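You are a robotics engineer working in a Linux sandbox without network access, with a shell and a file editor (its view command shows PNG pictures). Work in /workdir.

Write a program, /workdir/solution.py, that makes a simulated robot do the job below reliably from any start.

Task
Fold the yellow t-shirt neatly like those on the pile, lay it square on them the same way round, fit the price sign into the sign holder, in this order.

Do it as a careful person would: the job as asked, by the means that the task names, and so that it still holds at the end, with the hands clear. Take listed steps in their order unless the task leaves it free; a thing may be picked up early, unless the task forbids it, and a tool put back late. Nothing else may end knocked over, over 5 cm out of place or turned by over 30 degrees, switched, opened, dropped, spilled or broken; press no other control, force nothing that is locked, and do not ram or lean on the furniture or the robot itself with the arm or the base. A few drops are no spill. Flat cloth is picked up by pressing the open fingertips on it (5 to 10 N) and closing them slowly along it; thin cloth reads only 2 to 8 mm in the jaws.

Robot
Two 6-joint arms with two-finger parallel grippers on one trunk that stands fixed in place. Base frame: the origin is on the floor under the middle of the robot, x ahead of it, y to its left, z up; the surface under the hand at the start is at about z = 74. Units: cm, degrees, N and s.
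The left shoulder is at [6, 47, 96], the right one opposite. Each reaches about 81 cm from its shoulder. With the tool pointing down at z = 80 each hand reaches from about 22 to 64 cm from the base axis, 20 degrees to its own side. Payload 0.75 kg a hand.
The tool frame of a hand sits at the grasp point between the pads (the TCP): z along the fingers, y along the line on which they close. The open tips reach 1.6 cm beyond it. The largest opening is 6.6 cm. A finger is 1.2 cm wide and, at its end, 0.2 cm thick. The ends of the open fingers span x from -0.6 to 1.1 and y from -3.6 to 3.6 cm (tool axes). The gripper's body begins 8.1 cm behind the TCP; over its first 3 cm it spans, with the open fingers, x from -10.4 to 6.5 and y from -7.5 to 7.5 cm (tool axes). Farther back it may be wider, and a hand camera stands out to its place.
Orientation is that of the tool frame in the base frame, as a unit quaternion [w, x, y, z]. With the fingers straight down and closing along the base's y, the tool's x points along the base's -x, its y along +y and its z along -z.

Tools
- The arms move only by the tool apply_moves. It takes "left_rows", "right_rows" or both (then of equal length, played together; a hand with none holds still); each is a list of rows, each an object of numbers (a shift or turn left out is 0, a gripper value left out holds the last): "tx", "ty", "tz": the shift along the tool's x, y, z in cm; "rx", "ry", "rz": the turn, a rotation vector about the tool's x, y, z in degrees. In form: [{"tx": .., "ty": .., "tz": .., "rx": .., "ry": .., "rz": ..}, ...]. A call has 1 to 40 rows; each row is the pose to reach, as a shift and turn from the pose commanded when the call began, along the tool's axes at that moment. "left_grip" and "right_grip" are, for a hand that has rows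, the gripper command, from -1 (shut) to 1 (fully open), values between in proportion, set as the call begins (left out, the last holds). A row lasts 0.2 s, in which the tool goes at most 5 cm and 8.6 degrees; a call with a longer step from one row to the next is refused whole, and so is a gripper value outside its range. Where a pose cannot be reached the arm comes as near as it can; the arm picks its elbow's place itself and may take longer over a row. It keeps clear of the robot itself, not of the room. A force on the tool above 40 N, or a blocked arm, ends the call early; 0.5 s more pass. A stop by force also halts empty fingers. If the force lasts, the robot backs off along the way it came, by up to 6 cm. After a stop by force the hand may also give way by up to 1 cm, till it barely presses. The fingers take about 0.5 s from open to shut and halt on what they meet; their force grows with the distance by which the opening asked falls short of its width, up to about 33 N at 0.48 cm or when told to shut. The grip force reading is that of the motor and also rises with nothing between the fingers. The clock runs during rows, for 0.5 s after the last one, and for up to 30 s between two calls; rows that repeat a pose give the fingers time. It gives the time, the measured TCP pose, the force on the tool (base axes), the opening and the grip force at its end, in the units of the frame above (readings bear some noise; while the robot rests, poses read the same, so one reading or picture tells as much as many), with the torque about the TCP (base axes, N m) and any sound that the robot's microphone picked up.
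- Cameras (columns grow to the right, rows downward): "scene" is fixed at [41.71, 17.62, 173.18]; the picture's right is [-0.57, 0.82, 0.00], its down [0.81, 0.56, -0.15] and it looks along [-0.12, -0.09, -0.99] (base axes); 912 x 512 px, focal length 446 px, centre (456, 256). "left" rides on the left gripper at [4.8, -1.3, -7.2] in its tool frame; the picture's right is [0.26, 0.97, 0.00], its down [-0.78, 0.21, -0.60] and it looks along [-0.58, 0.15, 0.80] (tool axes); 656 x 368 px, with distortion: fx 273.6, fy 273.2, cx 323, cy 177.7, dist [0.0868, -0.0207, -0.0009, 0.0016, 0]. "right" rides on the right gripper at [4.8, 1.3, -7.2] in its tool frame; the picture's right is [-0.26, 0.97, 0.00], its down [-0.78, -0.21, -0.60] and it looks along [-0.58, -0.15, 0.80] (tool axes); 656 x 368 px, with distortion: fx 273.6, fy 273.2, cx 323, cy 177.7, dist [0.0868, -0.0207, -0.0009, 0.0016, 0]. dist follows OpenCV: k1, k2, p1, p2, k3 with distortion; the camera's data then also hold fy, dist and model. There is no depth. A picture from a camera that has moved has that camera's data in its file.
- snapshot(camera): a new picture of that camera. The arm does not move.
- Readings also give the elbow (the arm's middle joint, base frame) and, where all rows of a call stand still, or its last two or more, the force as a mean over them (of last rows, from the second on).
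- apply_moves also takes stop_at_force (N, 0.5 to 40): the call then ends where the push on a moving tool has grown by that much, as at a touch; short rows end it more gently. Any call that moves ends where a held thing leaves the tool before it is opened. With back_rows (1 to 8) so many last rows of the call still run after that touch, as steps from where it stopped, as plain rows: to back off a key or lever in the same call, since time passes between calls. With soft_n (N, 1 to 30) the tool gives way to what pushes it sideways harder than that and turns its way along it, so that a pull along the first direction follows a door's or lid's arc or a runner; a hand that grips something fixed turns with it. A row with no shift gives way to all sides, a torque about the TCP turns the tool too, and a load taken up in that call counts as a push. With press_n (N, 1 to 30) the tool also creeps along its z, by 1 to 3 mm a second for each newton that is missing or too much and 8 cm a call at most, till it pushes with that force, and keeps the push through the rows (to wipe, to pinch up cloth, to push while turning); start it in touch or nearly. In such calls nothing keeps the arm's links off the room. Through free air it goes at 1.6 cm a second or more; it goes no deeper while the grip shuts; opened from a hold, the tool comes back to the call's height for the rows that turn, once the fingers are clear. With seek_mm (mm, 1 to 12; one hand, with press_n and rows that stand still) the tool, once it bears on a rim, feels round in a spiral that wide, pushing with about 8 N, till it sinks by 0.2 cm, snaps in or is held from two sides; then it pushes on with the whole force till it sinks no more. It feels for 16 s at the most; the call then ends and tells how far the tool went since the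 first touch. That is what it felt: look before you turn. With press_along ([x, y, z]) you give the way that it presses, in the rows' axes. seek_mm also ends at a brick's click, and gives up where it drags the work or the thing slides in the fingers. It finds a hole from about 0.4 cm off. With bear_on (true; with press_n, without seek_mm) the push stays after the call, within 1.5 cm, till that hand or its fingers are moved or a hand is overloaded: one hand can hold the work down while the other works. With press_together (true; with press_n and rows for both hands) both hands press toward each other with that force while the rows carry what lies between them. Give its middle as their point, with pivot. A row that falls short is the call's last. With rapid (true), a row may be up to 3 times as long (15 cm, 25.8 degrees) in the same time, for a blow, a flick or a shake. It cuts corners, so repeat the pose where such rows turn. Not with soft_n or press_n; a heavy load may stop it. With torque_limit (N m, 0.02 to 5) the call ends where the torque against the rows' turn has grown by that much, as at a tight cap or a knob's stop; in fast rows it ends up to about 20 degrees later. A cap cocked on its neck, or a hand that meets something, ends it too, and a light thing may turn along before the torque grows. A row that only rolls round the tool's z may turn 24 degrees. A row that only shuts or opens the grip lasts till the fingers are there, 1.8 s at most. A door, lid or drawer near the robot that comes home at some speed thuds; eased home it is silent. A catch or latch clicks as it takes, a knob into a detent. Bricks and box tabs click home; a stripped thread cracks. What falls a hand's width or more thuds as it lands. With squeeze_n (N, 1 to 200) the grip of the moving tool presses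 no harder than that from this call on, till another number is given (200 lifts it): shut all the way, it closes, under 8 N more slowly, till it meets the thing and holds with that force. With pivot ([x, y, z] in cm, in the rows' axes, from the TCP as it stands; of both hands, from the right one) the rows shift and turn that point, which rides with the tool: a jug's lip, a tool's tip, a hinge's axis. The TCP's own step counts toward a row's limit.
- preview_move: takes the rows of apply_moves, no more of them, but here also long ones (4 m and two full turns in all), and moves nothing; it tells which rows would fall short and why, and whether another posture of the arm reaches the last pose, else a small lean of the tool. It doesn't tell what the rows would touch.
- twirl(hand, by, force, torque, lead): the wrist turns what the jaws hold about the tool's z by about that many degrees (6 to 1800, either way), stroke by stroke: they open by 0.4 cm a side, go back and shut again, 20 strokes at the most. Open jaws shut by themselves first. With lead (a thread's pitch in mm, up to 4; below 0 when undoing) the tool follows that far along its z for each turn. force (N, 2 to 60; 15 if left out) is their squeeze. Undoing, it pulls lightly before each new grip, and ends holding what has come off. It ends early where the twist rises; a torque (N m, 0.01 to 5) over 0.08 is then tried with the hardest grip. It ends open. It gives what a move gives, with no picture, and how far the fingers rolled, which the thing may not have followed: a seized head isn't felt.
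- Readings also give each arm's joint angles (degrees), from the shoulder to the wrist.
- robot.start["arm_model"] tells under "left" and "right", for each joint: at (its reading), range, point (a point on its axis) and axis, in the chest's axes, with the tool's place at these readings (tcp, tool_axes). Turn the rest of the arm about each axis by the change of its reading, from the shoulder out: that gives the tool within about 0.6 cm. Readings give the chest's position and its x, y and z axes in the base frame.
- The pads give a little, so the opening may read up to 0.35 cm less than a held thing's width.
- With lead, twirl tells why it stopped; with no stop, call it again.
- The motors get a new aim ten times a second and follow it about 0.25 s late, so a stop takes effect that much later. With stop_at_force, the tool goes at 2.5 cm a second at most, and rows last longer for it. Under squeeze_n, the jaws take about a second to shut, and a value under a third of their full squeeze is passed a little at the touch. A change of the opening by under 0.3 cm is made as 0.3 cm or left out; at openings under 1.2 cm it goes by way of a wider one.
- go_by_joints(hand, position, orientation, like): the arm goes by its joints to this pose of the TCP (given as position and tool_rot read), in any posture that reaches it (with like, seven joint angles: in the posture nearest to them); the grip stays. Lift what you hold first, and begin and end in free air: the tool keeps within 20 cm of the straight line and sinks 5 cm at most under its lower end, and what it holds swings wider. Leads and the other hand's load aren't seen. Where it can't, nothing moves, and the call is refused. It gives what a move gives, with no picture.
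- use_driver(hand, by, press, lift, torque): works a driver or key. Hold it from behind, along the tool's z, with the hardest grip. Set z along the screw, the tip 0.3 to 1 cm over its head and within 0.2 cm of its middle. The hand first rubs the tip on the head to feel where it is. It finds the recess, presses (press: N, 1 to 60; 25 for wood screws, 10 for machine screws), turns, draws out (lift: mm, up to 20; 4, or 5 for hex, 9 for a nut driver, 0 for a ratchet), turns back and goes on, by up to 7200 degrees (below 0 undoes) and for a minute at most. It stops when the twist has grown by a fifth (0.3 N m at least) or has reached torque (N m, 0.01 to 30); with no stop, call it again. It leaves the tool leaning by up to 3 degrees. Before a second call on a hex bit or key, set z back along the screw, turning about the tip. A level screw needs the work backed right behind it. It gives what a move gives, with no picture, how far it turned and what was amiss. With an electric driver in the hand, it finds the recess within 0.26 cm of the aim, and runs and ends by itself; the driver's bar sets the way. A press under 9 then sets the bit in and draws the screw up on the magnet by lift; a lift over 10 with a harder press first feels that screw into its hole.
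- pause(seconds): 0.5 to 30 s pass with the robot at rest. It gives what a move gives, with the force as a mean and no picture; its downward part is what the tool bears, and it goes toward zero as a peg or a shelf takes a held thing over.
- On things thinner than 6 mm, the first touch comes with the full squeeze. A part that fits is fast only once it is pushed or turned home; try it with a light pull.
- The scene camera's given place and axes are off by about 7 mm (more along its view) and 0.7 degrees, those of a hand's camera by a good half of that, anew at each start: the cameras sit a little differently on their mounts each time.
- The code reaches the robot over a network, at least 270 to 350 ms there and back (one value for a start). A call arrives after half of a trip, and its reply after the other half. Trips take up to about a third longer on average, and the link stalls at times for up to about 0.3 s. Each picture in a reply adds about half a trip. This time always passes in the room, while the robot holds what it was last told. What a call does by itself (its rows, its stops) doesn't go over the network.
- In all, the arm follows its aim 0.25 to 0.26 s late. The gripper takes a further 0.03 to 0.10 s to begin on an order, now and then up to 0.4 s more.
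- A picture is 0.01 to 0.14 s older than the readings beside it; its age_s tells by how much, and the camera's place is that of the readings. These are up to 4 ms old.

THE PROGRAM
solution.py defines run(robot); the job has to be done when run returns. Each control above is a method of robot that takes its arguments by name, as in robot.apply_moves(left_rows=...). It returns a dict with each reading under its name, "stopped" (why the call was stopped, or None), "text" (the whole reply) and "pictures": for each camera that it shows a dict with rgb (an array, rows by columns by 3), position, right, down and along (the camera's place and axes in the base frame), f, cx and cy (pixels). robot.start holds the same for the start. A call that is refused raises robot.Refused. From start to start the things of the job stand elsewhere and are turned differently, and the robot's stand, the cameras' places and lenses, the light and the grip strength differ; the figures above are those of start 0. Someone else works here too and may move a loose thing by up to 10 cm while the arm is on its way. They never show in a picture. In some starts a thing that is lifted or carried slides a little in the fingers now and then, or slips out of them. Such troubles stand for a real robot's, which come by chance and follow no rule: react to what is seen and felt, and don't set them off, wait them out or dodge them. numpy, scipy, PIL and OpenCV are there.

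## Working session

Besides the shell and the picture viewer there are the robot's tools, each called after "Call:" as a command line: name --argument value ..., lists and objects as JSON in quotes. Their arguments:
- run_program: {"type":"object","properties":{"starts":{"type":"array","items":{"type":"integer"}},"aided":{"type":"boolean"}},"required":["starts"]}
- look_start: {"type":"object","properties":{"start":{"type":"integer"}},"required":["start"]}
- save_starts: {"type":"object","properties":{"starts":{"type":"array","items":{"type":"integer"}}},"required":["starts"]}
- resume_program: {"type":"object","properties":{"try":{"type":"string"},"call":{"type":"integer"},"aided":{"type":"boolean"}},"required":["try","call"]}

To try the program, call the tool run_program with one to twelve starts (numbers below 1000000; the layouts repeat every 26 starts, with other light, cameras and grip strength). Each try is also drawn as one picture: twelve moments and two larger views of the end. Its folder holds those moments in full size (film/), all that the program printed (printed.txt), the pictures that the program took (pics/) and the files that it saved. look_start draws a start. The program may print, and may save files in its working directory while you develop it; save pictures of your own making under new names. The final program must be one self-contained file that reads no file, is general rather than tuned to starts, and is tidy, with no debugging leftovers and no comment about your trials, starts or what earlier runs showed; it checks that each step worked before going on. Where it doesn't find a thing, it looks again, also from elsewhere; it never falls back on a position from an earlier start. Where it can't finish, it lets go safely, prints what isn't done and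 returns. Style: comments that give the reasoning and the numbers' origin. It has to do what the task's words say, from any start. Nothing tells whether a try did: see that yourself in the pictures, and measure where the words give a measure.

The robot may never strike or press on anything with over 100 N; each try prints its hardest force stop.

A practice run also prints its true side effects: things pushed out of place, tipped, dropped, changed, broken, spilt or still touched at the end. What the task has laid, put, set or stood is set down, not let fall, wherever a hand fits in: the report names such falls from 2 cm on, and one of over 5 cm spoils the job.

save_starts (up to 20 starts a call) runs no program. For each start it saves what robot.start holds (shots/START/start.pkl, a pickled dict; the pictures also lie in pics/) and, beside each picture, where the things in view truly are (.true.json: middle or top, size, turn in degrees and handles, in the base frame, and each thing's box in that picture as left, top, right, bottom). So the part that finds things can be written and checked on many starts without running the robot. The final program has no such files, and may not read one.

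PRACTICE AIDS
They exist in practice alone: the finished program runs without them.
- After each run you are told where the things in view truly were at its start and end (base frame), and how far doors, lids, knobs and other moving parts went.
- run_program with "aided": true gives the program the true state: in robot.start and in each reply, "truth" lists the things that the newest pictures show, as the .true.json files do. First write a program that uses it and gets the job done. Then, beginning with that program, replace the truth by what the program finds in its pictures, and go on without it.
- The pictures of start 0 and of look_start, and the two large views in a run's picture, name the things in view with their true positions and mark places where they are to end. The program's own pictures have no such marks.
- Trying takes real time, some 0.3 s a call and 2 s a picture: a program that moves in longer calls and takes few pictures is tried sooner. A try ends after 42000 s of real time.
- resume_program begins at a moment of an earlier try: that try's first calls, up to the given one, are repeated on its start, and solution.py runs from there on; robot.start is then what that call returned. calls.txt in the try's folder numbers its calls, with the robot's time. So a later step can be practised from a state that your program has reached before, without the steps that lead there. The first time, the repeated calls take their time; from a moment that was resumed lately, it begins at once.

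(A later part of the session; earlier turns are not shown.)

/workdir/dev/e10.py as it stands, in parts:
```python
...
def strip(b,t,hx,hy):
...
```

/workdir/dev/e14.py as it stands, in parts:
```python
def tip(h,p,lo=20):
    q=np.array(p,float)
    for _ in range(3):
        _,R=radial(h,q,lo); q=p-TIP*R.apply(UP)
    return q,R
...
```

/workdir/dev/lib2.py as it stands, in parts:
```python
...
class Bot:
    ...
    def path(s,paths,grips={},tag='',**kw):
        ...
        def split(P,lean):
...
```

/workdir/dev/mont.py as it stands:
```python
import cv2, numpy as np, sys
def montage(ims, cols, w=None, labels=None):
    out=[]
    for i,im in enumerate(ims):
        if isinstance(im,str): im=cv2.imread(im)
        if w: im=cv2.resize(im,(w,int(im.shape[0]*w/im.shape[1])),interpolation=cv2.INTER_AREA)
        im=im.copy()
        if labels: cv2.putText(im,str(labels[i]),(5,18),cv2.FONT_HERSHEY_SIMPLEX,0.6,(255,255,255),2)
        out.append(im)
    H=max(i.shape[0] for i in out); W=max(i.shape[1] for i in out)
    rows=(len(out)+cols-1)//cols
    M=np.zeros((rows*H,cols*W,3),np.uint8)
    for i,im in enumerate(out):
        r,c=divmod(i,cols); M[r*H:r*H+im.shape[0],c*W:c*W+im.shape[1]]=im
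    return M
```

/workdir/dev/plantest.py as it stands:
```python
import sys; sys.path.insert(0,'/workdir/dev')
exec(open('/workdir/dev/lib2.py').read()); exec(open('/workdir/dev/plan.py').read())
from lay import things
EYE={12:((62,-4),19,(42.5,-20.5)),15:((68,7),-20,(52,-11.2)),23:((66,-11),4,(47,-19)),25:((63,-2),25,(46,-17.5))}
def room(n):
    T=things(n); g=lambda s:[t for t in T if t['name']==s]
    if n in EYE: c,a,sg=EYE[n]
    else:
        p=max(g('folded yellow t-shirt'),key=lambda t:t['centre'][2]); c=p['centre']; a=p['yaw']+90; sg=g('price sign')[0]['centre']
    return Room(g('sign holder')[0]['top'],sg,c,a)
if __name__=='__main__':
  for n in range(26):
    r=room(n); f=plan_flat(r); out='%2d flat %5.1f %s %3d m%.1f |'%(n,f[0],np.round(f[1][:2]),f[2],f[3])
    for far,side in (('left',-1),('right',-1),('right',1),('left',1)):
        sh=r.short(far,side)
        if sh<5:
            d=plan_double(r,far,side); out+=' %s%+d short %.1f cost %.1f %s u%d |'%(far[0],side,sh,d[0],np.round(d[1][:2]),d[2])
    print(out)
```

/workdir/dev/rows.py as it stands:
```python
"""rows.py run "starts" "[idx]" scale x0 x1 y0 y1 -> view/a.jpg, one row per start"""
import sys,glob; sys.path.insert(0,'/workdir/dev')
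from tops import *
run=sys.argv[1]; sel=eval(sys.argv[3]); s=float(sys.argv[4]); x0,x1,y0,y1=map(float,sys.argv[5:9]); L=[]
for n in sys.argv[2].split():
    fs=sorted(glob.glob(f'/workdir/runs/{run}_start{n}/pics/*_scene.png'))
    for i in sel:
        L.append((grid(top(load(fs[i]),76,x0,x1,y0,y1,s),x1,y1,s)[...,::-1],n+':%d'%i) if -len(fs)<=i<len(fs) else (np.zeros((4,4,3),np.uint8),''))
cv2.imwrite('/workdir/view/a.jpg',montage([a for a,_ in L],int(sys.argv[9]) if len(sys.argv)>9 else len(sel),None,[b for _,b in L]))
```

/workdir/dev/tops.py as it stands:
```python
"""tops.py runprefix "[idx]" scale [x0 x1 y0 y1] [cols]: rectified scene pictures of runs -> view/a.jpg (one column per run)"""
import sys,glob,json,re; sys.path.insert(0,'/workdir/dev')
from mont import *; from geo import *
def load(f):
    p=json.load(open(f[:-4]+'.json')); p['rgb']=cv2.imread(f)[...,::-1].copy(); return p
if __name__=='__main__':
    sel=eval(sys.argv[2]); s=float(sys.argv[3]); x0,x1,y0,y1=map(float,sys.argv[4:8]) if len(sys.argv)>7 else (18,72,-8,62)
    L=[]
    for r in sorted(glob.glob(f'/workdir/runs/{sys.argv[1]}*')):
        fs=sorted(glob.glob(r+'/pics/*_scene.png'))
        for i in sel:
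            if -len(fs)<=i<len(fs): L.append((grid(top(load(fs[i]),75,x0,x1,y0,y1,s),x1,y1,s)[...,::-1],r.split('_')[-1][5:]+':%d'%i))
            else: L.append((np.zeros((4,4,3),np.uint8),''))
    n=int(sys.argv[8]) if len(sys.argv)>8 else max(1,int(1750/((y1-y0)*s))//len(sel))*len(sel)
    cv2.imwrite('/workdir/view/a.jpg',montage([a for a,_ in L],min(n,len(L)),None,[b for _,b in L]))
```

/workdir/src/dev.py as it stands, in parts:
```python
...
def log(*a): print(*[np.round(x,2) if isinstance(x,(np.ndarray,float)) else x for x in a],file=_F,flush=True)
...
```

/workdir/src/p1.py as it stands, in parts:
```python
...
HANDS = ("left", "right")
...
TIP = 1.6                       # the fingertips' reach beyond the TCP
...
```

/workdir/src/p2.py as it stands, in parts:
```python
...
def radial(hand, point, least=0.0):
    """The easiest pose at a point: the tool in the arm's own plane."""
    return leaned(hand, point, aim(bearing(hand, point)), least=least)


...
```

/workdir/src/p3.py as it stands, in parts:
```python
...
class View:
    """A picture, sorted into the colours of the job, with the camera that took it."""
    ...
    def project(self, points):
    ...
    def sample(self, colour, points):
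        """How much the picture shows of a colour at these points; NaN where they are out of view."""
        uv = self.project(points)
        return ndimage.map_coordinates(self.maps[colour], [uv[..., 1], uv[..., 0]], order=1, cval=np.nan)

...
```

View /workdir/view/a.jpg

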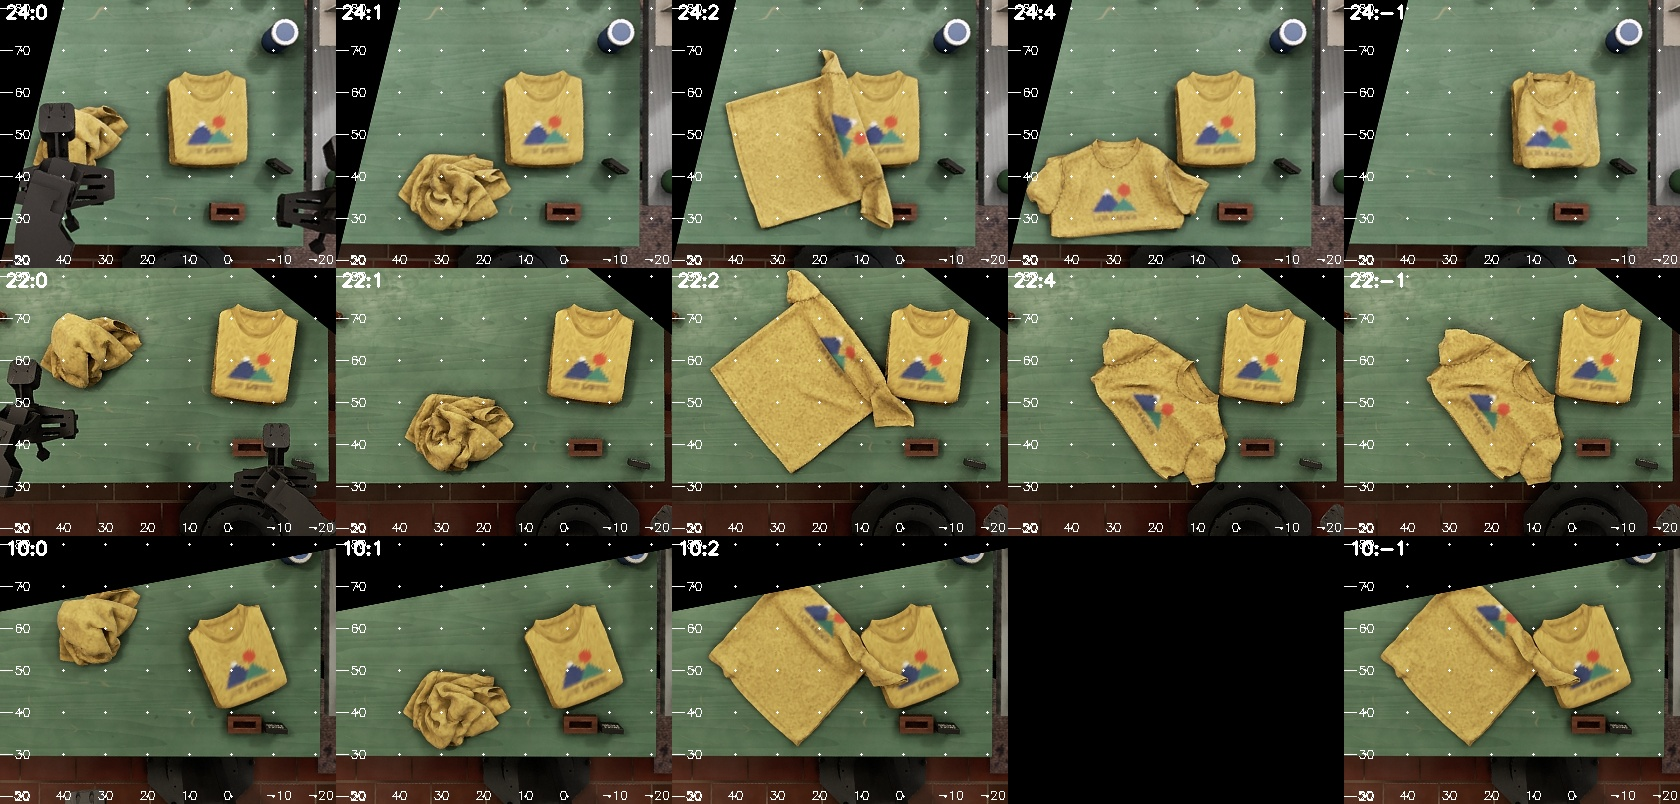

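```bash
cd /workdir && python3 dev/rows.py 016 "7 11 16" "[2,3,4,5,6,-1]" 4.0 18 82 -32 40; cut -c1-230 runs/016_start24/log.txt
```

```text
left -1 -1.8374097246043561
   SHIRT [[42.1, 37.0, 74.2], [49.2, 37.7, 74.2], [53.4, 26.1, 74.1], [46.0, 45.3, 74.1]] neck [57.7, 33.3, 74.5] open 0.19 top 84.4
T [35.5 15. ] 2.5142035836292367
[1  t=2.1 w=2] r [ 26.  -21.8 104.9] e[ 0.   0.2 -0.1] Fz0.2 o6.6 g0.0 q[ 0 71  2] | l [49.9 37.  91.2] e[-0.5 -0.1  0.2] Fz-0.7 o6.6 g0.0 q[ 0 71  0] 
[2 in t=3.5 w=11] l [50.6 36.9 78. ] e[ 0.2 -0.2  1. ] Fz3.4 o6.6 g0.0 q[ 0 50  0] 
[3 jaws t=6.0 w=71] l [50.6 36.9 77.6] e[ 0.2 -0.2  0.6] Fz2.4 o1.31 g9.1 q[ 0 49  0] 
[4 slide t=7.6 w=108] l [37.6 26.2 77. ] e[ 0.2  0.4 -0.5] Fz0.7 o1.26 g7.2 q[ 0 40 -4] 
[5 jaws t=8.8 w=131] l [37.4 26.  77. ] e[-0.1  0.2 -0.5] Fz-1.1 o4.25 g0.1 q[ 0 40 -4] 
[6 park t=12.1 w=158] l [ 21.9  61.6 104.6] e[-0.1 -0.4 -0.4] Fz-2.4 o4.27 g0.1 q[  4  81 -16] 
   SHIRT [[30.7, 31.3, 74.2], [36.3, 26.8, 74.1], [38.4, 14.6, 74.1], [38.1, 37.8, 74.1]] neck [45.9, 21.3, 74.4] open 0.24 top 80.5
[8  t=15.2 w=161] r [38.4 15.2 92.4] e[ 0.  -0.2  0.4] Fz-0.7 o6.6 g0.1 q[ 0 52  0] | l [37.7 38.2 92.2] e[-0.4  0.3  0.2] Fz-0.9 o4.27 g0.1 q[ 0 63  0] 
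[9 over t=18.0 w=163] r [38.2 14.5 79. ] e[0.3 0.  0.8] Fz1.4 o4.0 g0.0 q[ 0 27  0] | l [38.6 37.8 79. ] e[ 0.5 -0.2  0.8] Fz0.9 o3.96 g0.0 q[  0  37 -73] 
[10 down t=19.5 w=173] r [37.9 14.6 76.8] e[0.3 0.1 0.8] Fz0.6 o4.0 g0.0 q[ 0 25  0] | l [38.1 38.  76.7] e[ 0.5 -0.2  0.6] Fz1.8 o3.96 g0.0 q[  0  33 -73] 
[11 press t=21.3 w=201] r [37.9 14.5 75.4] e[ 0.2  0.1 -0.7] Fz6.0 o4.0 g0.0 q[ 0 24  0] 
[12 shut t=27.1 w=285] r [38.  14.9 75.2] e[ 0.1  0.4 -0.1] Fz8.4 o0.36 g9.6 q[ 0 22  1] 
[13 press t=28.9 w=313] l [38.1 38.  75.8] e[ 0.5 -0.2 -0.3] Fz17.1 o4.0 g1.0 q[  0  31 -73] 
[14 shut t=34.8 w=405] l [38.  38.  75.8] e[-0.1  0.   0. ] Fz8.9 o0.42 g8.4 q[  0  31 -73] 
[15 hang t=39.4 w=491] r [41.8  8.2 95.4] e[-0.2  0.2 -3.6] Fz-1.3 o0.36 g9.4 q[ 0 69  0] | l [ 43.2  15.2 136.5] e[ 1.2 -0.8 -2.5] Fz-2.2 o0.39 g7.8 q[ 1 35  0] 
[16 shake t=42.6 w=542] l [ 43.2  15.2 137.1] e[ 1.2 -0.8 -1.9] Fz3.5 o0.39 g8.1 q[ 0 35  0] | r [42.1  8.1 97.6] e[ 0.1  0.1 -1.4] Fz-0.7 o0.36 g10.4 q[ 0 70  0] 
flat [39.10915831 37.31470374  0.        ] -65 2.0975277219788193
[17 level t=46.6 w=602] r [ 20.   26.4 114.1] e[ 0.2  0.3 -1.9] Fz-1.6 o0.36 g9.8 q[ 1 20 -1] | l [ 60.1  44.7 114.3] e[-0.  -0.2 -0.7] Fz-5.5 o0.39 g7.3 q[ 0 92  0] 
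[18 layfwd t=51.2 w=676] r [30.8  1.2 80.4] e[-0.3 -0.4 -2.6] Fz-1.3 o0.34 g9.4 q[ 0 48  0] | l [71.  20.6 80. ] e[-0.6  0.2 -1. ] Fz1.1 o0.39 g7.9 q[ 0 39  0] 
[19 jaws t=52.8 w=704] l [71.1 20.6 80. ] e[-0.5  0.1 -1. ] Fz0.6 o4.0 g0.1 q[ 0 38  0] | r [30.8  1.1 80.4] e[-0.4 -0.5 -2.5] Fz-1.3 o4.05 g0.0 q[ 0 48  0] 
[20 park t=56.9 w=709] l [ 22.3  61.7 104. ] e[ 0.3 -0.3 -1. ] Fz-2.3 o4.0 g0.1 q[  2  80 -15] | r [ 26.1 -21.5 104.2] e[ 0.1  0.5 -0.8] Fz0.4 o4.05 g0.0 q[-1 71  2] 
   SHIRT [[59.2, 42.6, 74.2], [29.1, 33.9, 74.9], [30.9, 3.7, 76.5], [71.6, 17.2, 74.9]] neck [48.3, 16.4, 74.2] open 0.69 top 80.4
hem 31.33209217399949 -73.87877367490219
[22  t=60.8 w=712] l [62.7 23.  89.2] e[-0.3  0.5 -0.8] Fz-1.6 o4.0 g0.1 q[ 0 76  0] | r [36.6 14.5 88.6] e[ 0.1 -0.4 -1.4] Fz-0.2 o4.05 g0.1 q[ 0 55  0] 
[23 over t=62.8 w=715] l [62.6 22.6 78. ] e[-0.1  0.2 -0.2] Fz0.7 o3.49 g0.1 q[-11  64  46] | r [35.6 13.8 77.1] e[ 0.  -0.4 -1. ] Fz0.7 o3.54 g0.0 q[-47  34  68] 
[24 down t=64.7 w=735] l [62.4 22.5 76. ] e[-0.3  0.2 -0.1] Fz5.5 o3.49 g0.0 q[-11  62  47] | r [35.8 14.5 75.8] e[ 0.2 -0.2 -0.2] Fz6.8 o3.47 g0.5 q[-48  34  68] 
[25 press t=66.5 w=751] l [62.6 22.5 76. ] e[-0.2  0.2 -0.1] Fz6.8 o3.49 g0.1 q[-11  62  47] 
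[26 shut t=72.4 w=847] l [62.7 22.4 76. ] e[ 0.2 -0.1 -0. ] Fz7.6 o0.41 g10.6 q[-12  62  47] 
[27 press t=74.2 w=875] r [35.8 14.6 75.8] e[ 0.2 -0.1 -0.2] Fz6.7 o3.47 g0.3 q[-48  34  68] 
[28 shut t=76.0 w=910] r [35.8 14.7 75.7] e[-0.   0.2 -0.1] Fz6.9 o0.29 g30.8 q[-48  33  69] 
double [29.68945159 29.26461069  0.        ] 5 1.4627907967664242
[29 up t=78.8 w=957] r [ 38.2   9.4 101. ] e[ 0.   0.3 -4. ] Fz-2.3 o0.27 g30.3 q[ 0 69  0] | l [ 64.7  16.8 100.7] e[-0.1  0.  -4.3] Fz-0.9 o0.37 g9.6 q[ 0 64 44] 
[30 over t=82.5 w=998] r [ 52.5  17.7 100. ] e[-0.3  0.2 -2. ] Fz0.5 o0.27 g30.4 q[ 2 -4 -2] | l [ 50.7  44.7 100.1] e[ 0.3 -0.2 -1.9] Fz-0.6 o0.37 g9.4 q[ 0 88 97] 
   SHIRT [[48.5, 44.8, 79.4], [52.8, 23.9, 81.9], [55.6, 12.5, 87.7], [52.7, 49.8, 87.8]] neck [54.2, 28.5, 78.8] open 0.13 top 101.5
[32 layback t=86.8 w=1052] r [30.9 15.2 77.1] e[-0.  -0.3 -0.9] Fz2.2 o0.27 g30.5 q[ 0 47  0] | l [28.7 42.8 78. ] e[ 0.2 -0.2  0. ] Fz2.8 o0.37 g8.9 q[  1  26 104] 
[33 jaws t=88.1 w=1069] l [28.5 42.8 77.9] e[ 0.1 -0.2 -0.1] Fz2.1 o3.47 g0.0 q[  1  25 105] | r [30.8 15.1 76.8] e[-0.1 -0.4 -1.2] Fz1.2 o3.47 g0.1 q[ 0 47  0] 
[34 park t=91.1 w=1080] l [ 21.6  61.7 104.1] e[-0.4 -0.3 -0.9] Fz-2.7 o3.47 g0.0 q[  3  80 -16] | r [ 26.  -21.4 104.1] e[ 0.   0.6 -0.9] Fz1.0 o3.47 g0.1 q[-1 71  3] 
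   SHIRT [[45.4, 45.8, 74.2], [46.4, 21.4, 74.2], [40.1, 8.2, 74.3], [37.8, 50.0, 75.9]] neck [50.0, 29.3, 74.2] open 0.5 top 77.4
neck 20.148408066850084 -1.4716495410560877 hem [array([17. , 15.4]), array([15.9, -9. ]), array([  8.4, -21.6]), array([ 9.8, 20.2])]
[36  t=94.7 w=1083] l [47.9 20.1 91.3] e[-0.3  0.3 -0.7] Fz-1.3 o3.47 g0.1 q[ 0 77  0] | r [32.  19.6 90.4] e[-0.1 -0.2 -1.5] Fz-0.9 o3.47 g0.0 q[ 0 44  1] 
[37 over t=96.1 w=1084] l [48.2 19.8 78.5] e[ 0.1 -0.   0.1] Fz1.3 o3.98 g0.1 q[ 0 59 -3] | r [31.5 18.5 77.3] e[-0.2 -0.3 -0.9] Fz1.0 o3.98 g0.0 q[ 2 17 -3] 
[38 down t=97.5 w=1099] l [48.1 19.8 76.3] e[ 0.  -0.1 -0. ] Fz1.8 o3.98 g0.1 q[ 0 56 -3] | r [31.6 18.8 75.7] e[-0.3 -0.2 -0.5] Fz5.9 o3.96 g0.1 q[ 3 16 -4] 
[39 press t=99.4 w=1140] l [48.2 19.8 76. ] e[ 0.1 -0.1 -0.3] Fz9.4 o3.98 g0.1 q[ 0 55 -3] 
[40 shut t=101.7 w=1183] l [48.3 20.  76. ] e[0.1 0.2 0. ] Fz8.2 o0.49 g32.8 q[ 0 55 -3] 
[41 press t=103.5 w=1221] r [31.7 18.9 75.6] e[-0.2 -0.1 -0.5] Fz7.2 o3.96 g0.1 q[ 3 15 -4] 
[42 shut t=109.3 w=1327] r [32.1 19.  75.4] e[ 0.4  0.  -0.2] Fz7.6 o0.24 g8.1 q[ 4 15 -5] 
[43 up t=113.0 w=1384] r [ 31.8  22.9 112.2] e[-0.1  1.  -4.8] Fz-2.7 o0.22 g8.5 q[ 0 22  0] | l [ 48.1  22.2 116.7] e[ 0.1  0.1 -0.3] Fz-5.9 o0.48 g33.7 q[  1 104   0] 
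[44 over t=116.4 w=1429] r [ 46.6   0.8 114.8] e[ 0.3  0.1 -2.2] Fz-3.1 o0.22 g7.7 q[ 0 66  0] | l [ 62.2   0.8 116.1] e[-0.1 -0.4 -0.9] Fz-2.8 o0.46 g32.9 q[ 1 32  0] 
   SHIRT [[66.7, -1.7, 89.2], [62.3, 0.0, 112.6], [55.7, -3.7, 105.3], [58.3, 3.0, 82.4]] neck [65.5, 2.4, 107.1] open 0.12 top 116.4
[46 lay1 t=120.2 w=1473] r [45.5 16.1 96. ] e[-0.2 -0.1 -1.7] Fz-1.1 o0.2 g7.2 q[ 0 33  0] | l [61.5 16.4 97.1] e[-0.3 -0.4 -0.6] Fz-3.4 o0.44 g33.0 q[ 0 77  0] 
   SHIRT [[61.8, 2.8, 79.2], [59.4, 17.1, 94.3], [53.9, 13.9, 84.4], [55.1, 5.0, 78.9]] neck [63.7, 17.1, 87.7] open 0.21 top 97.1
[48 lay2 t=123.7 w=1543] r [46.2 -1.3 82.5] e[-0.2  2.5  0.3] Fz0.8 o0.2 g7.6 q[ 0 58  0] | l [61.6 -0.2 82.9] e[-0.9  3.   0.7] Fz1.9 o0.44 g32.9 q[ 0 26  0] ['left hand out of reach, approached as far as the arm can: row 10 (row
[49 lay2 t=124.7 w=1564] r [46.1 -2.3 81.4] e[-0.3  1.5 -0.8] Fz1.2 o0.22 g7.1 q[ 0 58  0] | l [61.6 -0.5 83.1] e[-0.9  2.8  0.9] Fz1.6 o0.44 g32.8 q[ 1 25  0] ['left hand out of reach, approached as far as the arm can: row 1 (row
[50 jaws t=126.0 w=1585] l [61.8 -0.3 83.2] e[0.2 0.2 0.1] Fz2.1 o2.45 g0.0 q[ 1 25 -1] | r [45.9 -2.4 81.1] e[-0.2 -0.1 -0.3] Fz-0.2 o2.52 g0.0 q[ 0 57  0] 
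[51 park t=130.4 w=1606] l [ 22.   61.8 103.8] e[-0.  -0.2 -1.2] Fz-2.4 o2.45 g0.1 q[  5  79 -18] | r [ 26.  -21.9 105. ] e[ 0.   0.1 -0. ] Fz0.9 o2.52 g0.1 q[ 0 71  2] 
   SHIRT [[62.2, 0.8, 78.3], [61.0, -0.6, 79.1], [54.6, 5.3, 80.9], [54.9, 5.0, 78.9]] neck [65.2, 6.9, 80.0] open 0.25 top 82.5
```

View /workdir/view/a.jpg

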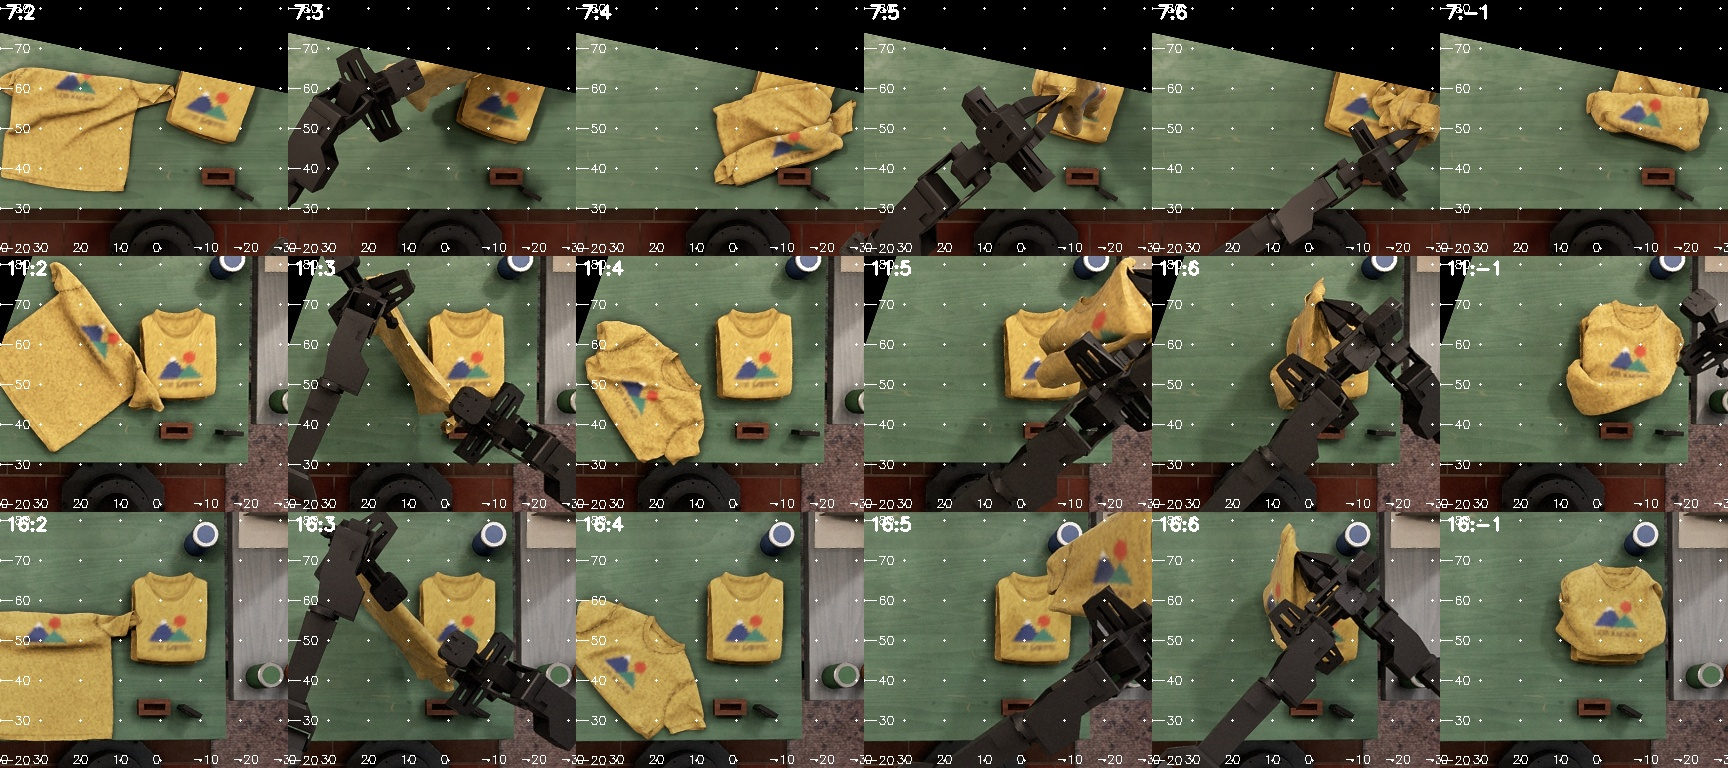

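View /workdir/runs/016_start24/film.png

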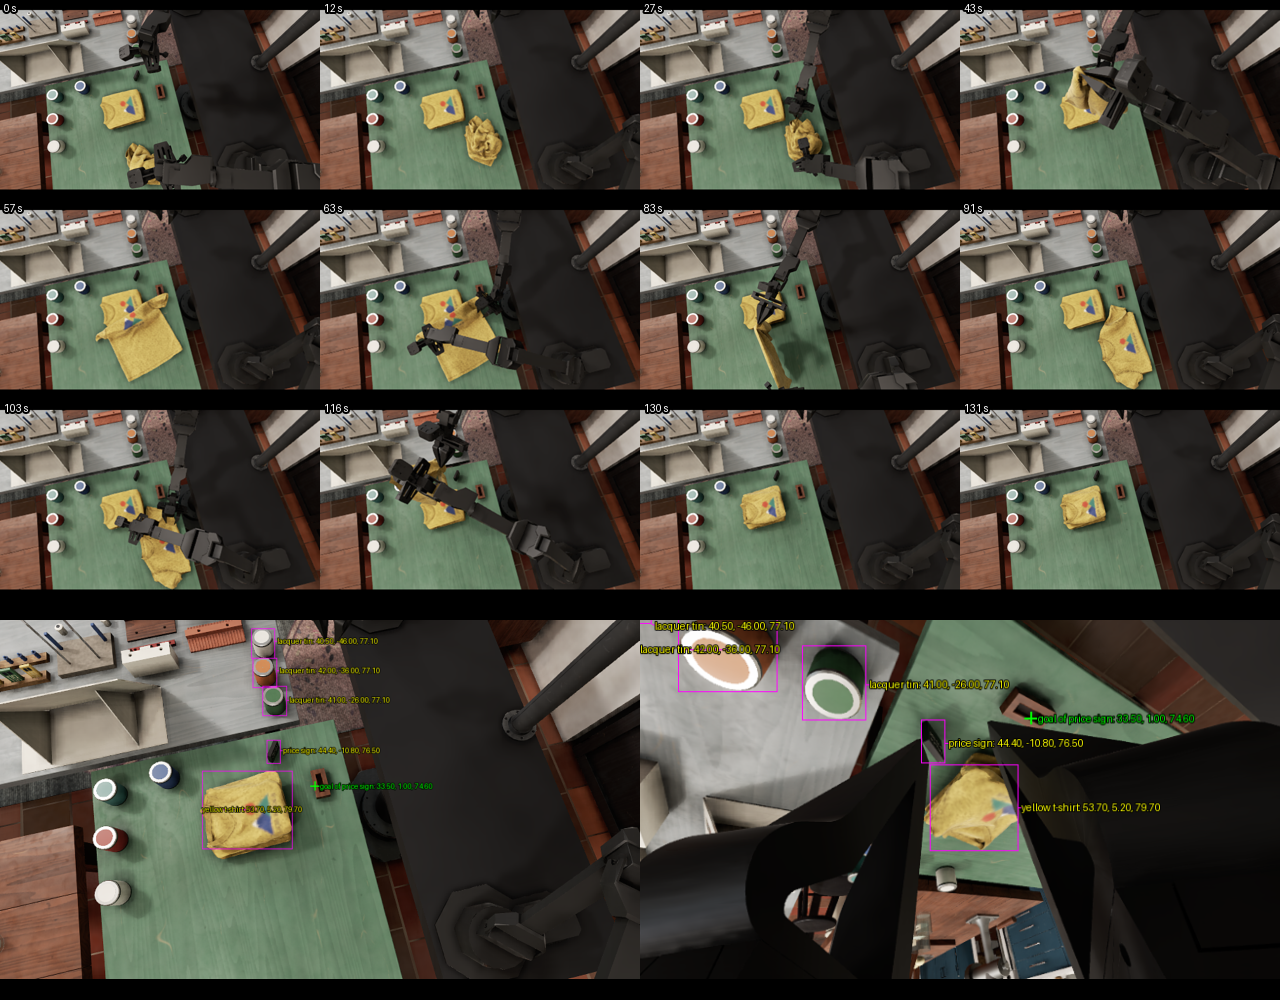

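```bash
cd /workdir && cat > dev/v2.py <<'EOF'
import sys,glob,pickle; sys.path.insert(0,'/workdir/dev')
from tops import load,montage
for f in ('p1','p2','p3'): exec(open(f'/workdir/src/{f}.py').read())
L=[]
for n in (18,17,2,4,12,23):
    d=f'/workdir/runs/021_start{n}'; S=[s for s in pickle.load(open(d+'/snaps.pkl','rb')) if s['camera']=='scene']; fs=sorted(glob.glob(d+'/pics/*_scene.png'))[1:]
    off=[l for l in open(d+'/log.txt') if l.startswith('off')][0]; off=np.array(off[4:].strip(' []\n').split(),float)
    for i in (1,2):
        p=load(fs[i]); v=View(p,off); s=S[i]
        for h in HANDS:
            w,x,y,z=s[h+'_tool_rot']; R=Rot.from_quat([x,y,z,w]); P=np.array(s[h+'_position'])
            Z,Y=np.meshgrid(np.arange(5,-8,-1/16),np.arange(4,-4,-1/16),indexing='ij')
            uv=v.project(P+R.apply(np.stack([Z*0,Y,Z],-1).reshape(-1,3)).reshape(*Z.shape,3)).astype(np.float32)
            im=cv2.remap(p['rgb'],uv[...,0],uv[...,1],cv2.INTER_CUBIC)[...,::-1].copy()
            cv2.circle(im,(64,int((5-1.6)*16)),2,(0,0,255),-1); L.append(im)
cv2.imwrite('/workdir/view/a.jpg',montage(L,12))
EOF
python3 dev/v2.py
```

```text
Traceback (most recent call last):
  File "/workdir/dev/v2.py", line 11, in <module>
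    w,x,y,z=s[h+'_tool_rot']; R=Rot.from_quat([x,y,z,w]); P=np.array(s[h+'_position'])
            ~^^^^^^^^^^^^^^^
KeyError: 'left_tool_rot'
```

View /workdir/view/a.jpg

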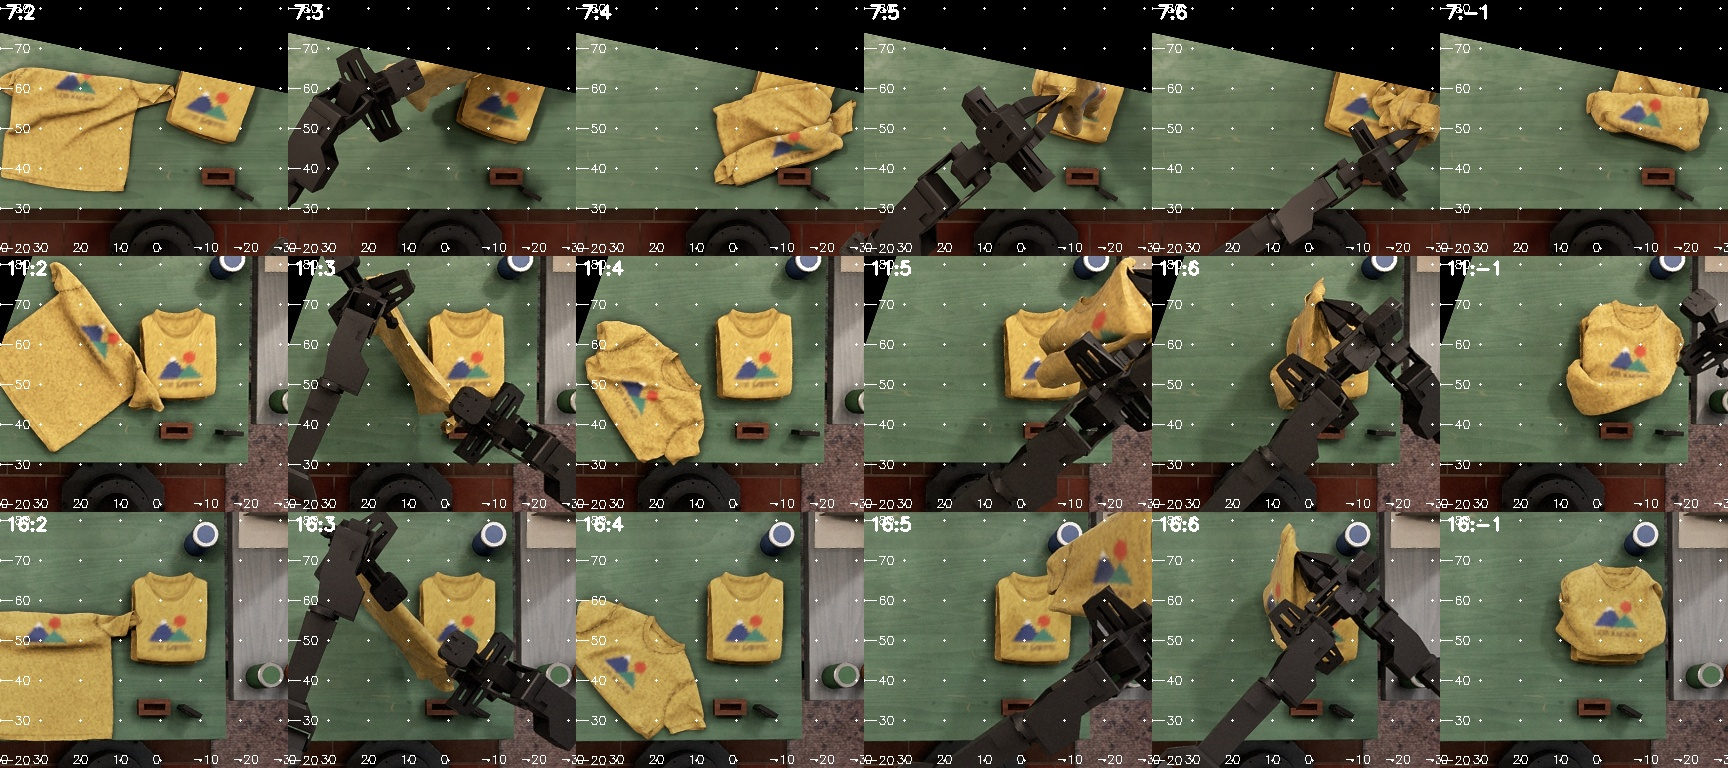

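```bash
cd /workdir && python3 -c "
import pickle;S=pickle.load(open('runs/021_start18/snaps.pkl','rb'));print([(k,str(v)[:50]) for k,v in S[1].items()])"; head -16 runs/021_start18/log.txt | cut -c1-200; ls runs/021_start18/pics | grep scene.png; cat runs/021_start18/pics/003_scene.json
```

```text
[('n', '7'), ('camera', 'scene'), ('truth', "{'yellow t-shirt': [{'name': 'yellow t-shirt', 'ce"), ('stopped', 'None'), ('taken', '')]
[1 park t=2.0 w=2] l [ 32.5  62.2 109.1] e[ 0.5  0.2 -0.9] F[3 2 1] o6.6 g0.0 q[94  0 96  0] 
[2 park t=4.7 w=4] r [ 32.5 -62.2 109.1] e[ 0.5 -0.2 -0.9] F[ 3 -2  0] o6.6 g0.1 q[94  0 96  0] 
  snap 3 scene ('own', [[47.8, 38.0, 74.2], [54.7, 40.0, 74.2], [61.0, 29.4, 74.1], [50.0, 46.9, 74.1]], [63.8, 37.3, 74.5], 84.4)
off [1.23 0.57 0.  ]
PILE (64.1 7.2 h-21.5) (np.float64(0.6644736842105263), np.float32(0.65695775))
[4 main t=8.1 w=7] l [49.5 28.2 97.9] e[-0.   0.2 -0.1] F[0 1 2] o6.6 g0.0 q[112   0  26   0] 
[5 main t=10.8 w=9] r [49.4  8.7 96.7] e[-0.1 -0.3 -1.3] F[-6 -6  0] o6.6 g0.0 q[37  0 49  0] 
[6 main t=12.7 w=11] l [49.6 28.  84. ] e[ 0.1 -0.   0. ] F[1 0 2] o0.0 g19.6 q[131   1 -34  -1] | r [49.5  8.9 83.1] e[ 0.  -0.1 -0.9] F[0 2 2] o0.0 g19.9 q[66 -4  0  4] 
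  snap 7 scene ('own', [[47.8, 38.0, 74.2], [54.7, 40.0, 74.2], [61.0, 29.4, 74.1], [50.0, 46.9, 74.1]], [63.8, 37.3, 74.5], 84.4) ([65.9, 6.9], -19.0) ([65.7, 7.5], -22.0)
[8 main t=15.0 w=13] l [61.1 23.  85.3] e[-0.4  0.1 -0.7] F[-4  1  1] o0.0 g19.7 q[101   0 -15   0] | r [56.8 -1.4 80.2] e[-0.7 -0.4 -3.8] F[ 4  4 -3] o0.0 g19.4 q[74 -5 -3  5] 
  snap 9 scene ('own', [[47.8, 38.0, 74.2], [54.7, 40.0, 74.2], [61.0, 29.4, 74.1], [50.0, 46.9, 74.1]], [63.8, 37.3, 74.5], 84.4) ([65.9, 6.9], -19.0) ([65.7, 7.5], -22.0)
[10 main t=17.5 w=16] l [47.1 21.4 80. ] e[-0.4  0.4 -2. ] F[ 3 -2 -3] o0.0 g20.0 q[121   1 -11  -1] | r [46.2 -0.5 81.1] e[-0.4 -0.5 -2.9] F[ 4  4 -3] o0.0 g19.6 q[86 -1 10  1] 
  snap 11 scene ('own', [[47.8, 38.0, 74.2], [54.7, 40.0, 74.2], [61.0, 29.4, 74.1], [50.0, 46.9, 74.1]], [63.8, 37.3, 74.5], 84.4) ([65.9, 6.9], -19.0) ([65.7, 7.5], -22.0)
[12 park t=19.6 w=18] l [47.1 21.3 93.6] e[-0.4  0.3 -2.4] F[ 0  0 -2] o0.0 g20.0 q[116  -1  14   1] 
[13 park t=22.2 w=19] l [ 32.2  62.  108.6] e[ 0.3  0.  -1.3] F[ 0  1 -3] o0.0 g19.4 q[95  0 96  0] 
tilt 10 113.0
000_scene.png
003_scene.png
008_scene.png
010_scene.png
012_scene.png
069_scene.png
077_scene.png
086_scene.png
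093_scene.png
101_scene.png
111_scene.png
{"position": [57.23, 11.0, 172.71], "right": [0.0212, 0.9998, 0.0], "down": [0.9771, -0.0207, -0.2116], "along": [-0.2116, 0.0045, -0.9774], "f": 703.4, "cx": 456.0, "cy": 256.0, "age_s": 0.093}
```

```bash
cd /workdir && cat > dev/v2.py <<'EOF'
import sys,glob,pickle,re; sys.path.insert(0,'/workdir/dev')
from tops import load,montage
for f in ('p1','p2','p3'): exec(open(f'/workdir/src/{f}.py').read())
def cases():
  for n in (18,17,2,4,12,23):
    d=f'/workdir/runs/021_start{n}'; fs=sorted(glob.glob(d+'/pics/*_scene.png'))[1:]; T=open(d+'/log.txt').read().split('\n')
    off=[l for l in T if l.startswith('off')][0]; off=np.array(off[4:].strip(' []\n').split(),float)
    K=[T[i-1] for i,l in enumerate(T) if 'scene (' in l]
    for i in (1,2):
        p=load(fs[i]); p0=load(fs[0])
        for h in HANDS:
            P=np.array(re.search(h[0]+r' \[([^\]]*)\]',K[i][20:]).group(1).split(),float); yield n,h,p,p0,off,P,radial(h,P,60)[1]
if __name__=='__main__':
    L=[]
    for n,h,p,p0,off,P,R in cases():
            v=View(p,off); Z,Y=np.meshgrid(np.arange(5,-8,-1/16),np.arange(4,-4,-1/16),indexing='ij')
            uv=v.project(P+R.apply(np.stack([Z*0,Y,Z],-1).reshape(-1,3)).reshape(*Z.shape,3)).astype(np.float32)
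            im=cv2.remap(p['rgb'],uv[...,0],uv[...,1],cv2.INTER_CUBIC)[...,::-1].copy()
            cv2.circle(im,(64,int((5-1.6)*16)),2,(0,0,255),-1); L.append(im)
    cv2.imwrite('/workdir/view/a.jpg',montage(L,12))
EOF
python3 dev/v2.py
```

```text
(no output)
```

View /workdir/view/a.jpg

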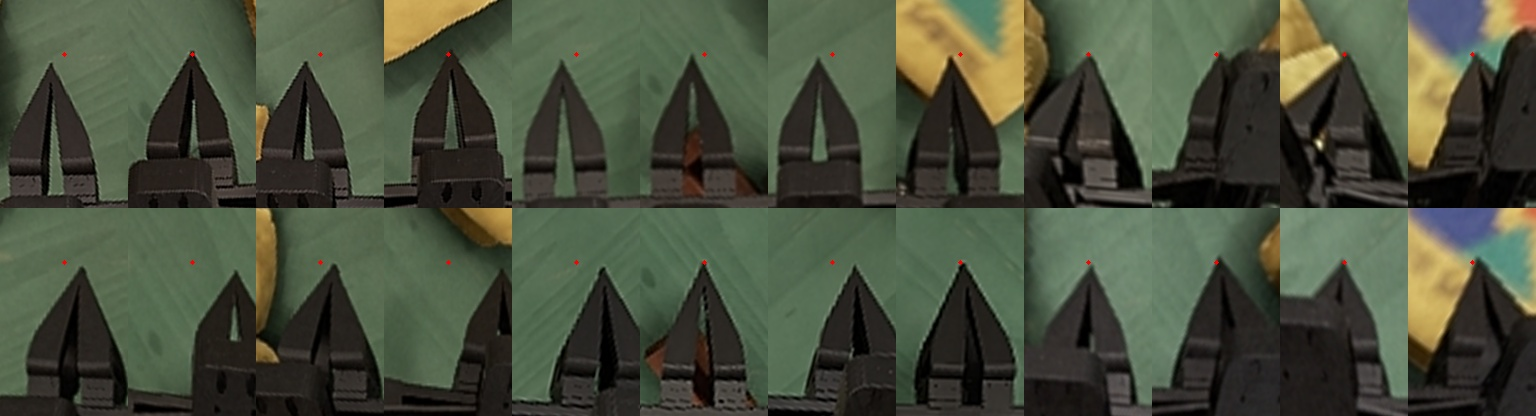

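```bash
cd /workdir && cat >> src/p3.py <<'EOF'

def fingertip_offset(view, point, turn):
    """Where the picture shows the shut fingers' tip, less where it is read; None if not found."""
    # Shut, the fingers are a dark wedge that widens by 0.47 cm a side for each cm from the tip.
    inside = [(0, side * 0.27 * back, TIP - back) for back in np.arange(0.3, 3, 0.2) for side in (-1, 1)]
    outside = [(0, side * max(0.55 * back + 0.4, 0.15), TIP - back) for back in np.arange(-0.7, 3, 0.2)
               for side in (-1, 1)]
    steps = np.arange(-4, 4, 0.1)
    shifts = np.array([(x, y, 0) for x in steps for y in steps])
    dark = [np.nan_to_num(view.sample("dark", point + turn.apply(part) + shifts[:, None]), nan=unseen).mean(1)
            for part, unseen in ((inside, 0), (outside, 1))]
    contrast = dark[0] - dark[1]
    if contrast.max() < 0.6:
        return None
    return shifts[contrast > contrast.max() - 0.03].mean(0)
EOF
cat > dev/v3.py <<'EOF'
from v2 import *
for n,h,p,p0,off,P,R in cases():
    o=fingertip_offset(View(p),P,R); print(n,h,None if o is None else np.round((o+off)[:2],2))
EOF
cd dev && python3 v3.py | paste - - - -; timeout 550 python3 shift.py
```

```text
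18 left [-0.44  1.17]	18 right [-0.23 -0.18]	18 left [-0.17  1.22]	18 right [ 0.15 -0.09]
17 left [-0.42  1.22]	17 right [-1.06 -0.02]	17 left [-0.12  1.02]	17 right [-1.04 -0.34]
2 left [0.01 0.38]	2 right None	2 left [-0.24  0.28]	2 right [-0.51 -0.47]
4 left [-0.89 -0.49]	4 right [ 1.75 -2.06]	4 left [-0.54 -0.43]	4 right [ 1.95 -2.86]
12 left [-1.75 -0.87]	12 right [-0.45 -0.49]	12 left [-1.34 -0.91]	12 right [-0.33 -0.78]
23 left [-0.38  0.27]	23 right [ 0.24 -0.45]	23 left [-0.04  0.33]	23 right [ 0.28 -0.73]
 0 H[33.5  1. ] P[50.  4.]   4 | l-1 (  0,  0,  0)  0.0 D -4.2 u  5 | r-1 (  0,  0,  0)  0.0 D -0.9 u  5 | r+1 ( -1, -2,  8)  2.2 D  1.8 u-25
 1 H[38.5 -4. ] P[57. -2.]  14 | l-1 ( -4,  4,  8)  5.7 D -3.7 u 10 | r-1 (  0,  0,  0)  0.0 D -2.2 u-55 | r+1 ( -1, -1, 16)  1.4 D  3.8 u-80
 2 H[ 33.5 -19. ] P[ 56. -20.]   2 | l-1 (-12, 14,-16) 18.4 D -1.8 u-15 | r-1 ( -3,  6,-16)  6.7 D -4.5 u-15 | r+1 ( -1,  4,-16)  4.1 D -3.0 u-35
 3 H[ 38.5 -14. ] P[ 55. -16.]  18 | none                                  | r-1 ( -2,  7,-16)  7.3 D -3.1 u-45 | r+1 ( -2,  4,-16)  4.5 D -1.3 u 60
 4 H[38.5  6. ] P[66. 12.]   4 | l-1 ( -5,  2, 16)  5.4 D  0.4 u -5 | r-1 (-10,-11, 16) 14.9 D  0.4 u-45 | none                                 
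 5 H[38.5  1. ] P[58.  4.]   1 | l-1 ( -2,  1,  0)  2.2 D -3.1 u  5 | r-1 (  0, -6, 16)  6.0 D -1.4 u-55 | none                                 
 6 H[38.5 -4. ] P[58.  2.]   0 | l-1 ( -2,  2, -8)  2.8 D -3.4 u  5 | r-1 ( -3, -2,  0)  3.6 D -0.4 u-45 | r+1 ( -4, -5,  0)  6.4 D  3.6 u-85
 7 H[ 38.5 -14. ] P[ 60. -13.] -18 | l-1 ( -9, 10,-16) 13.5 D -2.4 u  5 | r-1 (  0,  0,-16)  0.0 D -4.5 u-35 | r+1 (  0,  0,  0)  0.0 D -1.7 u 25
 8 H[ 33.5 -14. ] P[ 50. -16.]  16 | l-1 ( -3, 13,  0) 13.3 D -3.0 u 20 | r-1 ( -2,  4,-16)  4.5 D -4.1 u -5 | r+1 (  0,  2,-16)  2.0 D -2.2 u 30
 9 H[38.5 -4. ] P[60. -8.]   8 | l-1 ( -6, 11, -8) 12.5 D -3.6 u  5 | r-1 ( -1,  0,-16)  1.0 D -3.5 u-50 | r+1 ( -1, -1, -8)  1.4 D  0.9 u-85
10 H[38.5 -4. ] P[56. -2.]  22 | l-1 ( -2,  5,  0)  5.4 D -3.5 u 10 | r-1 (  0,  0,  0)  0.0 D -2.1 u-55 | r+1 (  0, -1,  0)  1.0 D  3.7 u-85
11 H[38.5 -4. ] P[58. -4.]   2 | l-1 ( -5,  6,  0)  7.8 D -4.0 u  0 | r-1 (  0,  0,  0)  0.0 D -2.6 u-55 | r+1 ( -2, -1,  0)  2.2 D  3.5 u-80
12 H[33.5 -9. ] P[62. -4.]  19 | l-1 ( -9,  6,  0) 10.8 D -4.0 u 20 | r-1 ( -3, -1,-16)  3.2 D -4.5 u  5 | r+1 ( -5, -1,  0)  5.1 D -0.2 u-20
13 H[38.5 -4. ] P[59.  3.] -26 | l-1 ( -2,  1,  0)  2.2 D -1.9 u-20 | r-1 ( -3, -3,-16)  4.2 D -2.0 u-40 | r+1 ( -2, -9,-16)  9.2 D  1.9 u-80
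14 H[38.5 -4. ] P[59. -3.]  -9 | l-1 ( -3,  6,-16)  6.7 D -1.5 u-25 | r-1 ( -1, -1,  0)  1.4 D -1.6 u-65 | r+1 ( -3, -3,  0)  4.2 D  2.9 u-75
15 H[38.5  1. ] P[68.  7.] -20 | l-1 (-10,  0,  8) 10.0 D -2.0 u-10 | none                                  | none                                 
16 H[33.5  1. ] P[56. -3.]  -1 | l-1 ( -4,  4,  0)  5.7 D -4.2 u  0 | r-1 (  0,  0,  0)  0.0 D -2.8 u-50 | r+1 ( -1, -1,  8)  1.4 D  3.4 u-85
17 H[43.5 -4. ] P[66. -4.]  -5 | l-1 ( -7, 12,  0) 13.9 D -1.5 u -5 | none                                  | none                                 
18 H[43.5  1. ] P[66.  7.] -19 | l-1 ( -7,  2, 16)  7.3 D -1.5 u -5 | none                                  | none                                 
19 H[ 38.5 -14. ] P[ 57. -16.]   7 | none                                  | r-1 ( -2,  5,-16)  5.4 D -3.9 u-35 | r+1 ( -2,  2,-16)  2.8 D -1.5 u 50
20 H[33.5 -9. ] P[65. -2.]  17 | l-1 ( -9,  8,  0) 12.0 D -3.0 u 25 | r-1 ( -6, -1, -8)  6.1 D -4.5 u 10 | r+1 ( -8, -3,  0)  8.5 D  0.4 u 65
21 H[38.5 -4. ] P[57. -2.] -12 | l-1 ( -2,  5,  0)  5.4 D -3.3 u  5 | r-1 ( -1,  0,  0)  1.0 D -1.0 u-20 | r+1 ( -2, -3,  8)  3.6 D  3.5 u-85
22 H[38.5 -4. ] P[61. -5.]  -7 | l-1 ( -5,  9, -8) 10.3 D -3.3 u  5 | r-1 ( -1, -1,  0)  1.4 D -2.8 u-55 | r+1 ( -3, -2,  8)  3.6 D  2.8 u-85
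23 H[43.5 -9. ] P[ 66. -11.]   4 | none                                  | r-1 ( -5,  3,-16)  5.8 D -2.0 u-70 | none                                 
24 H[33.5  1. ] P[56.  6.]   2 | l-1 (  0,  0,  0)  0.0 D -4.1 u  5 | r-1 ( -4, -3,  0)  5.0 D -0.6 u-35 | none                                 
25 H[43.5 -4. ] P[63. -2.]  25 | l-1 ( -6,  8,  8) 10.0 D -0.3 u -5 | none                                  | none                                 
```

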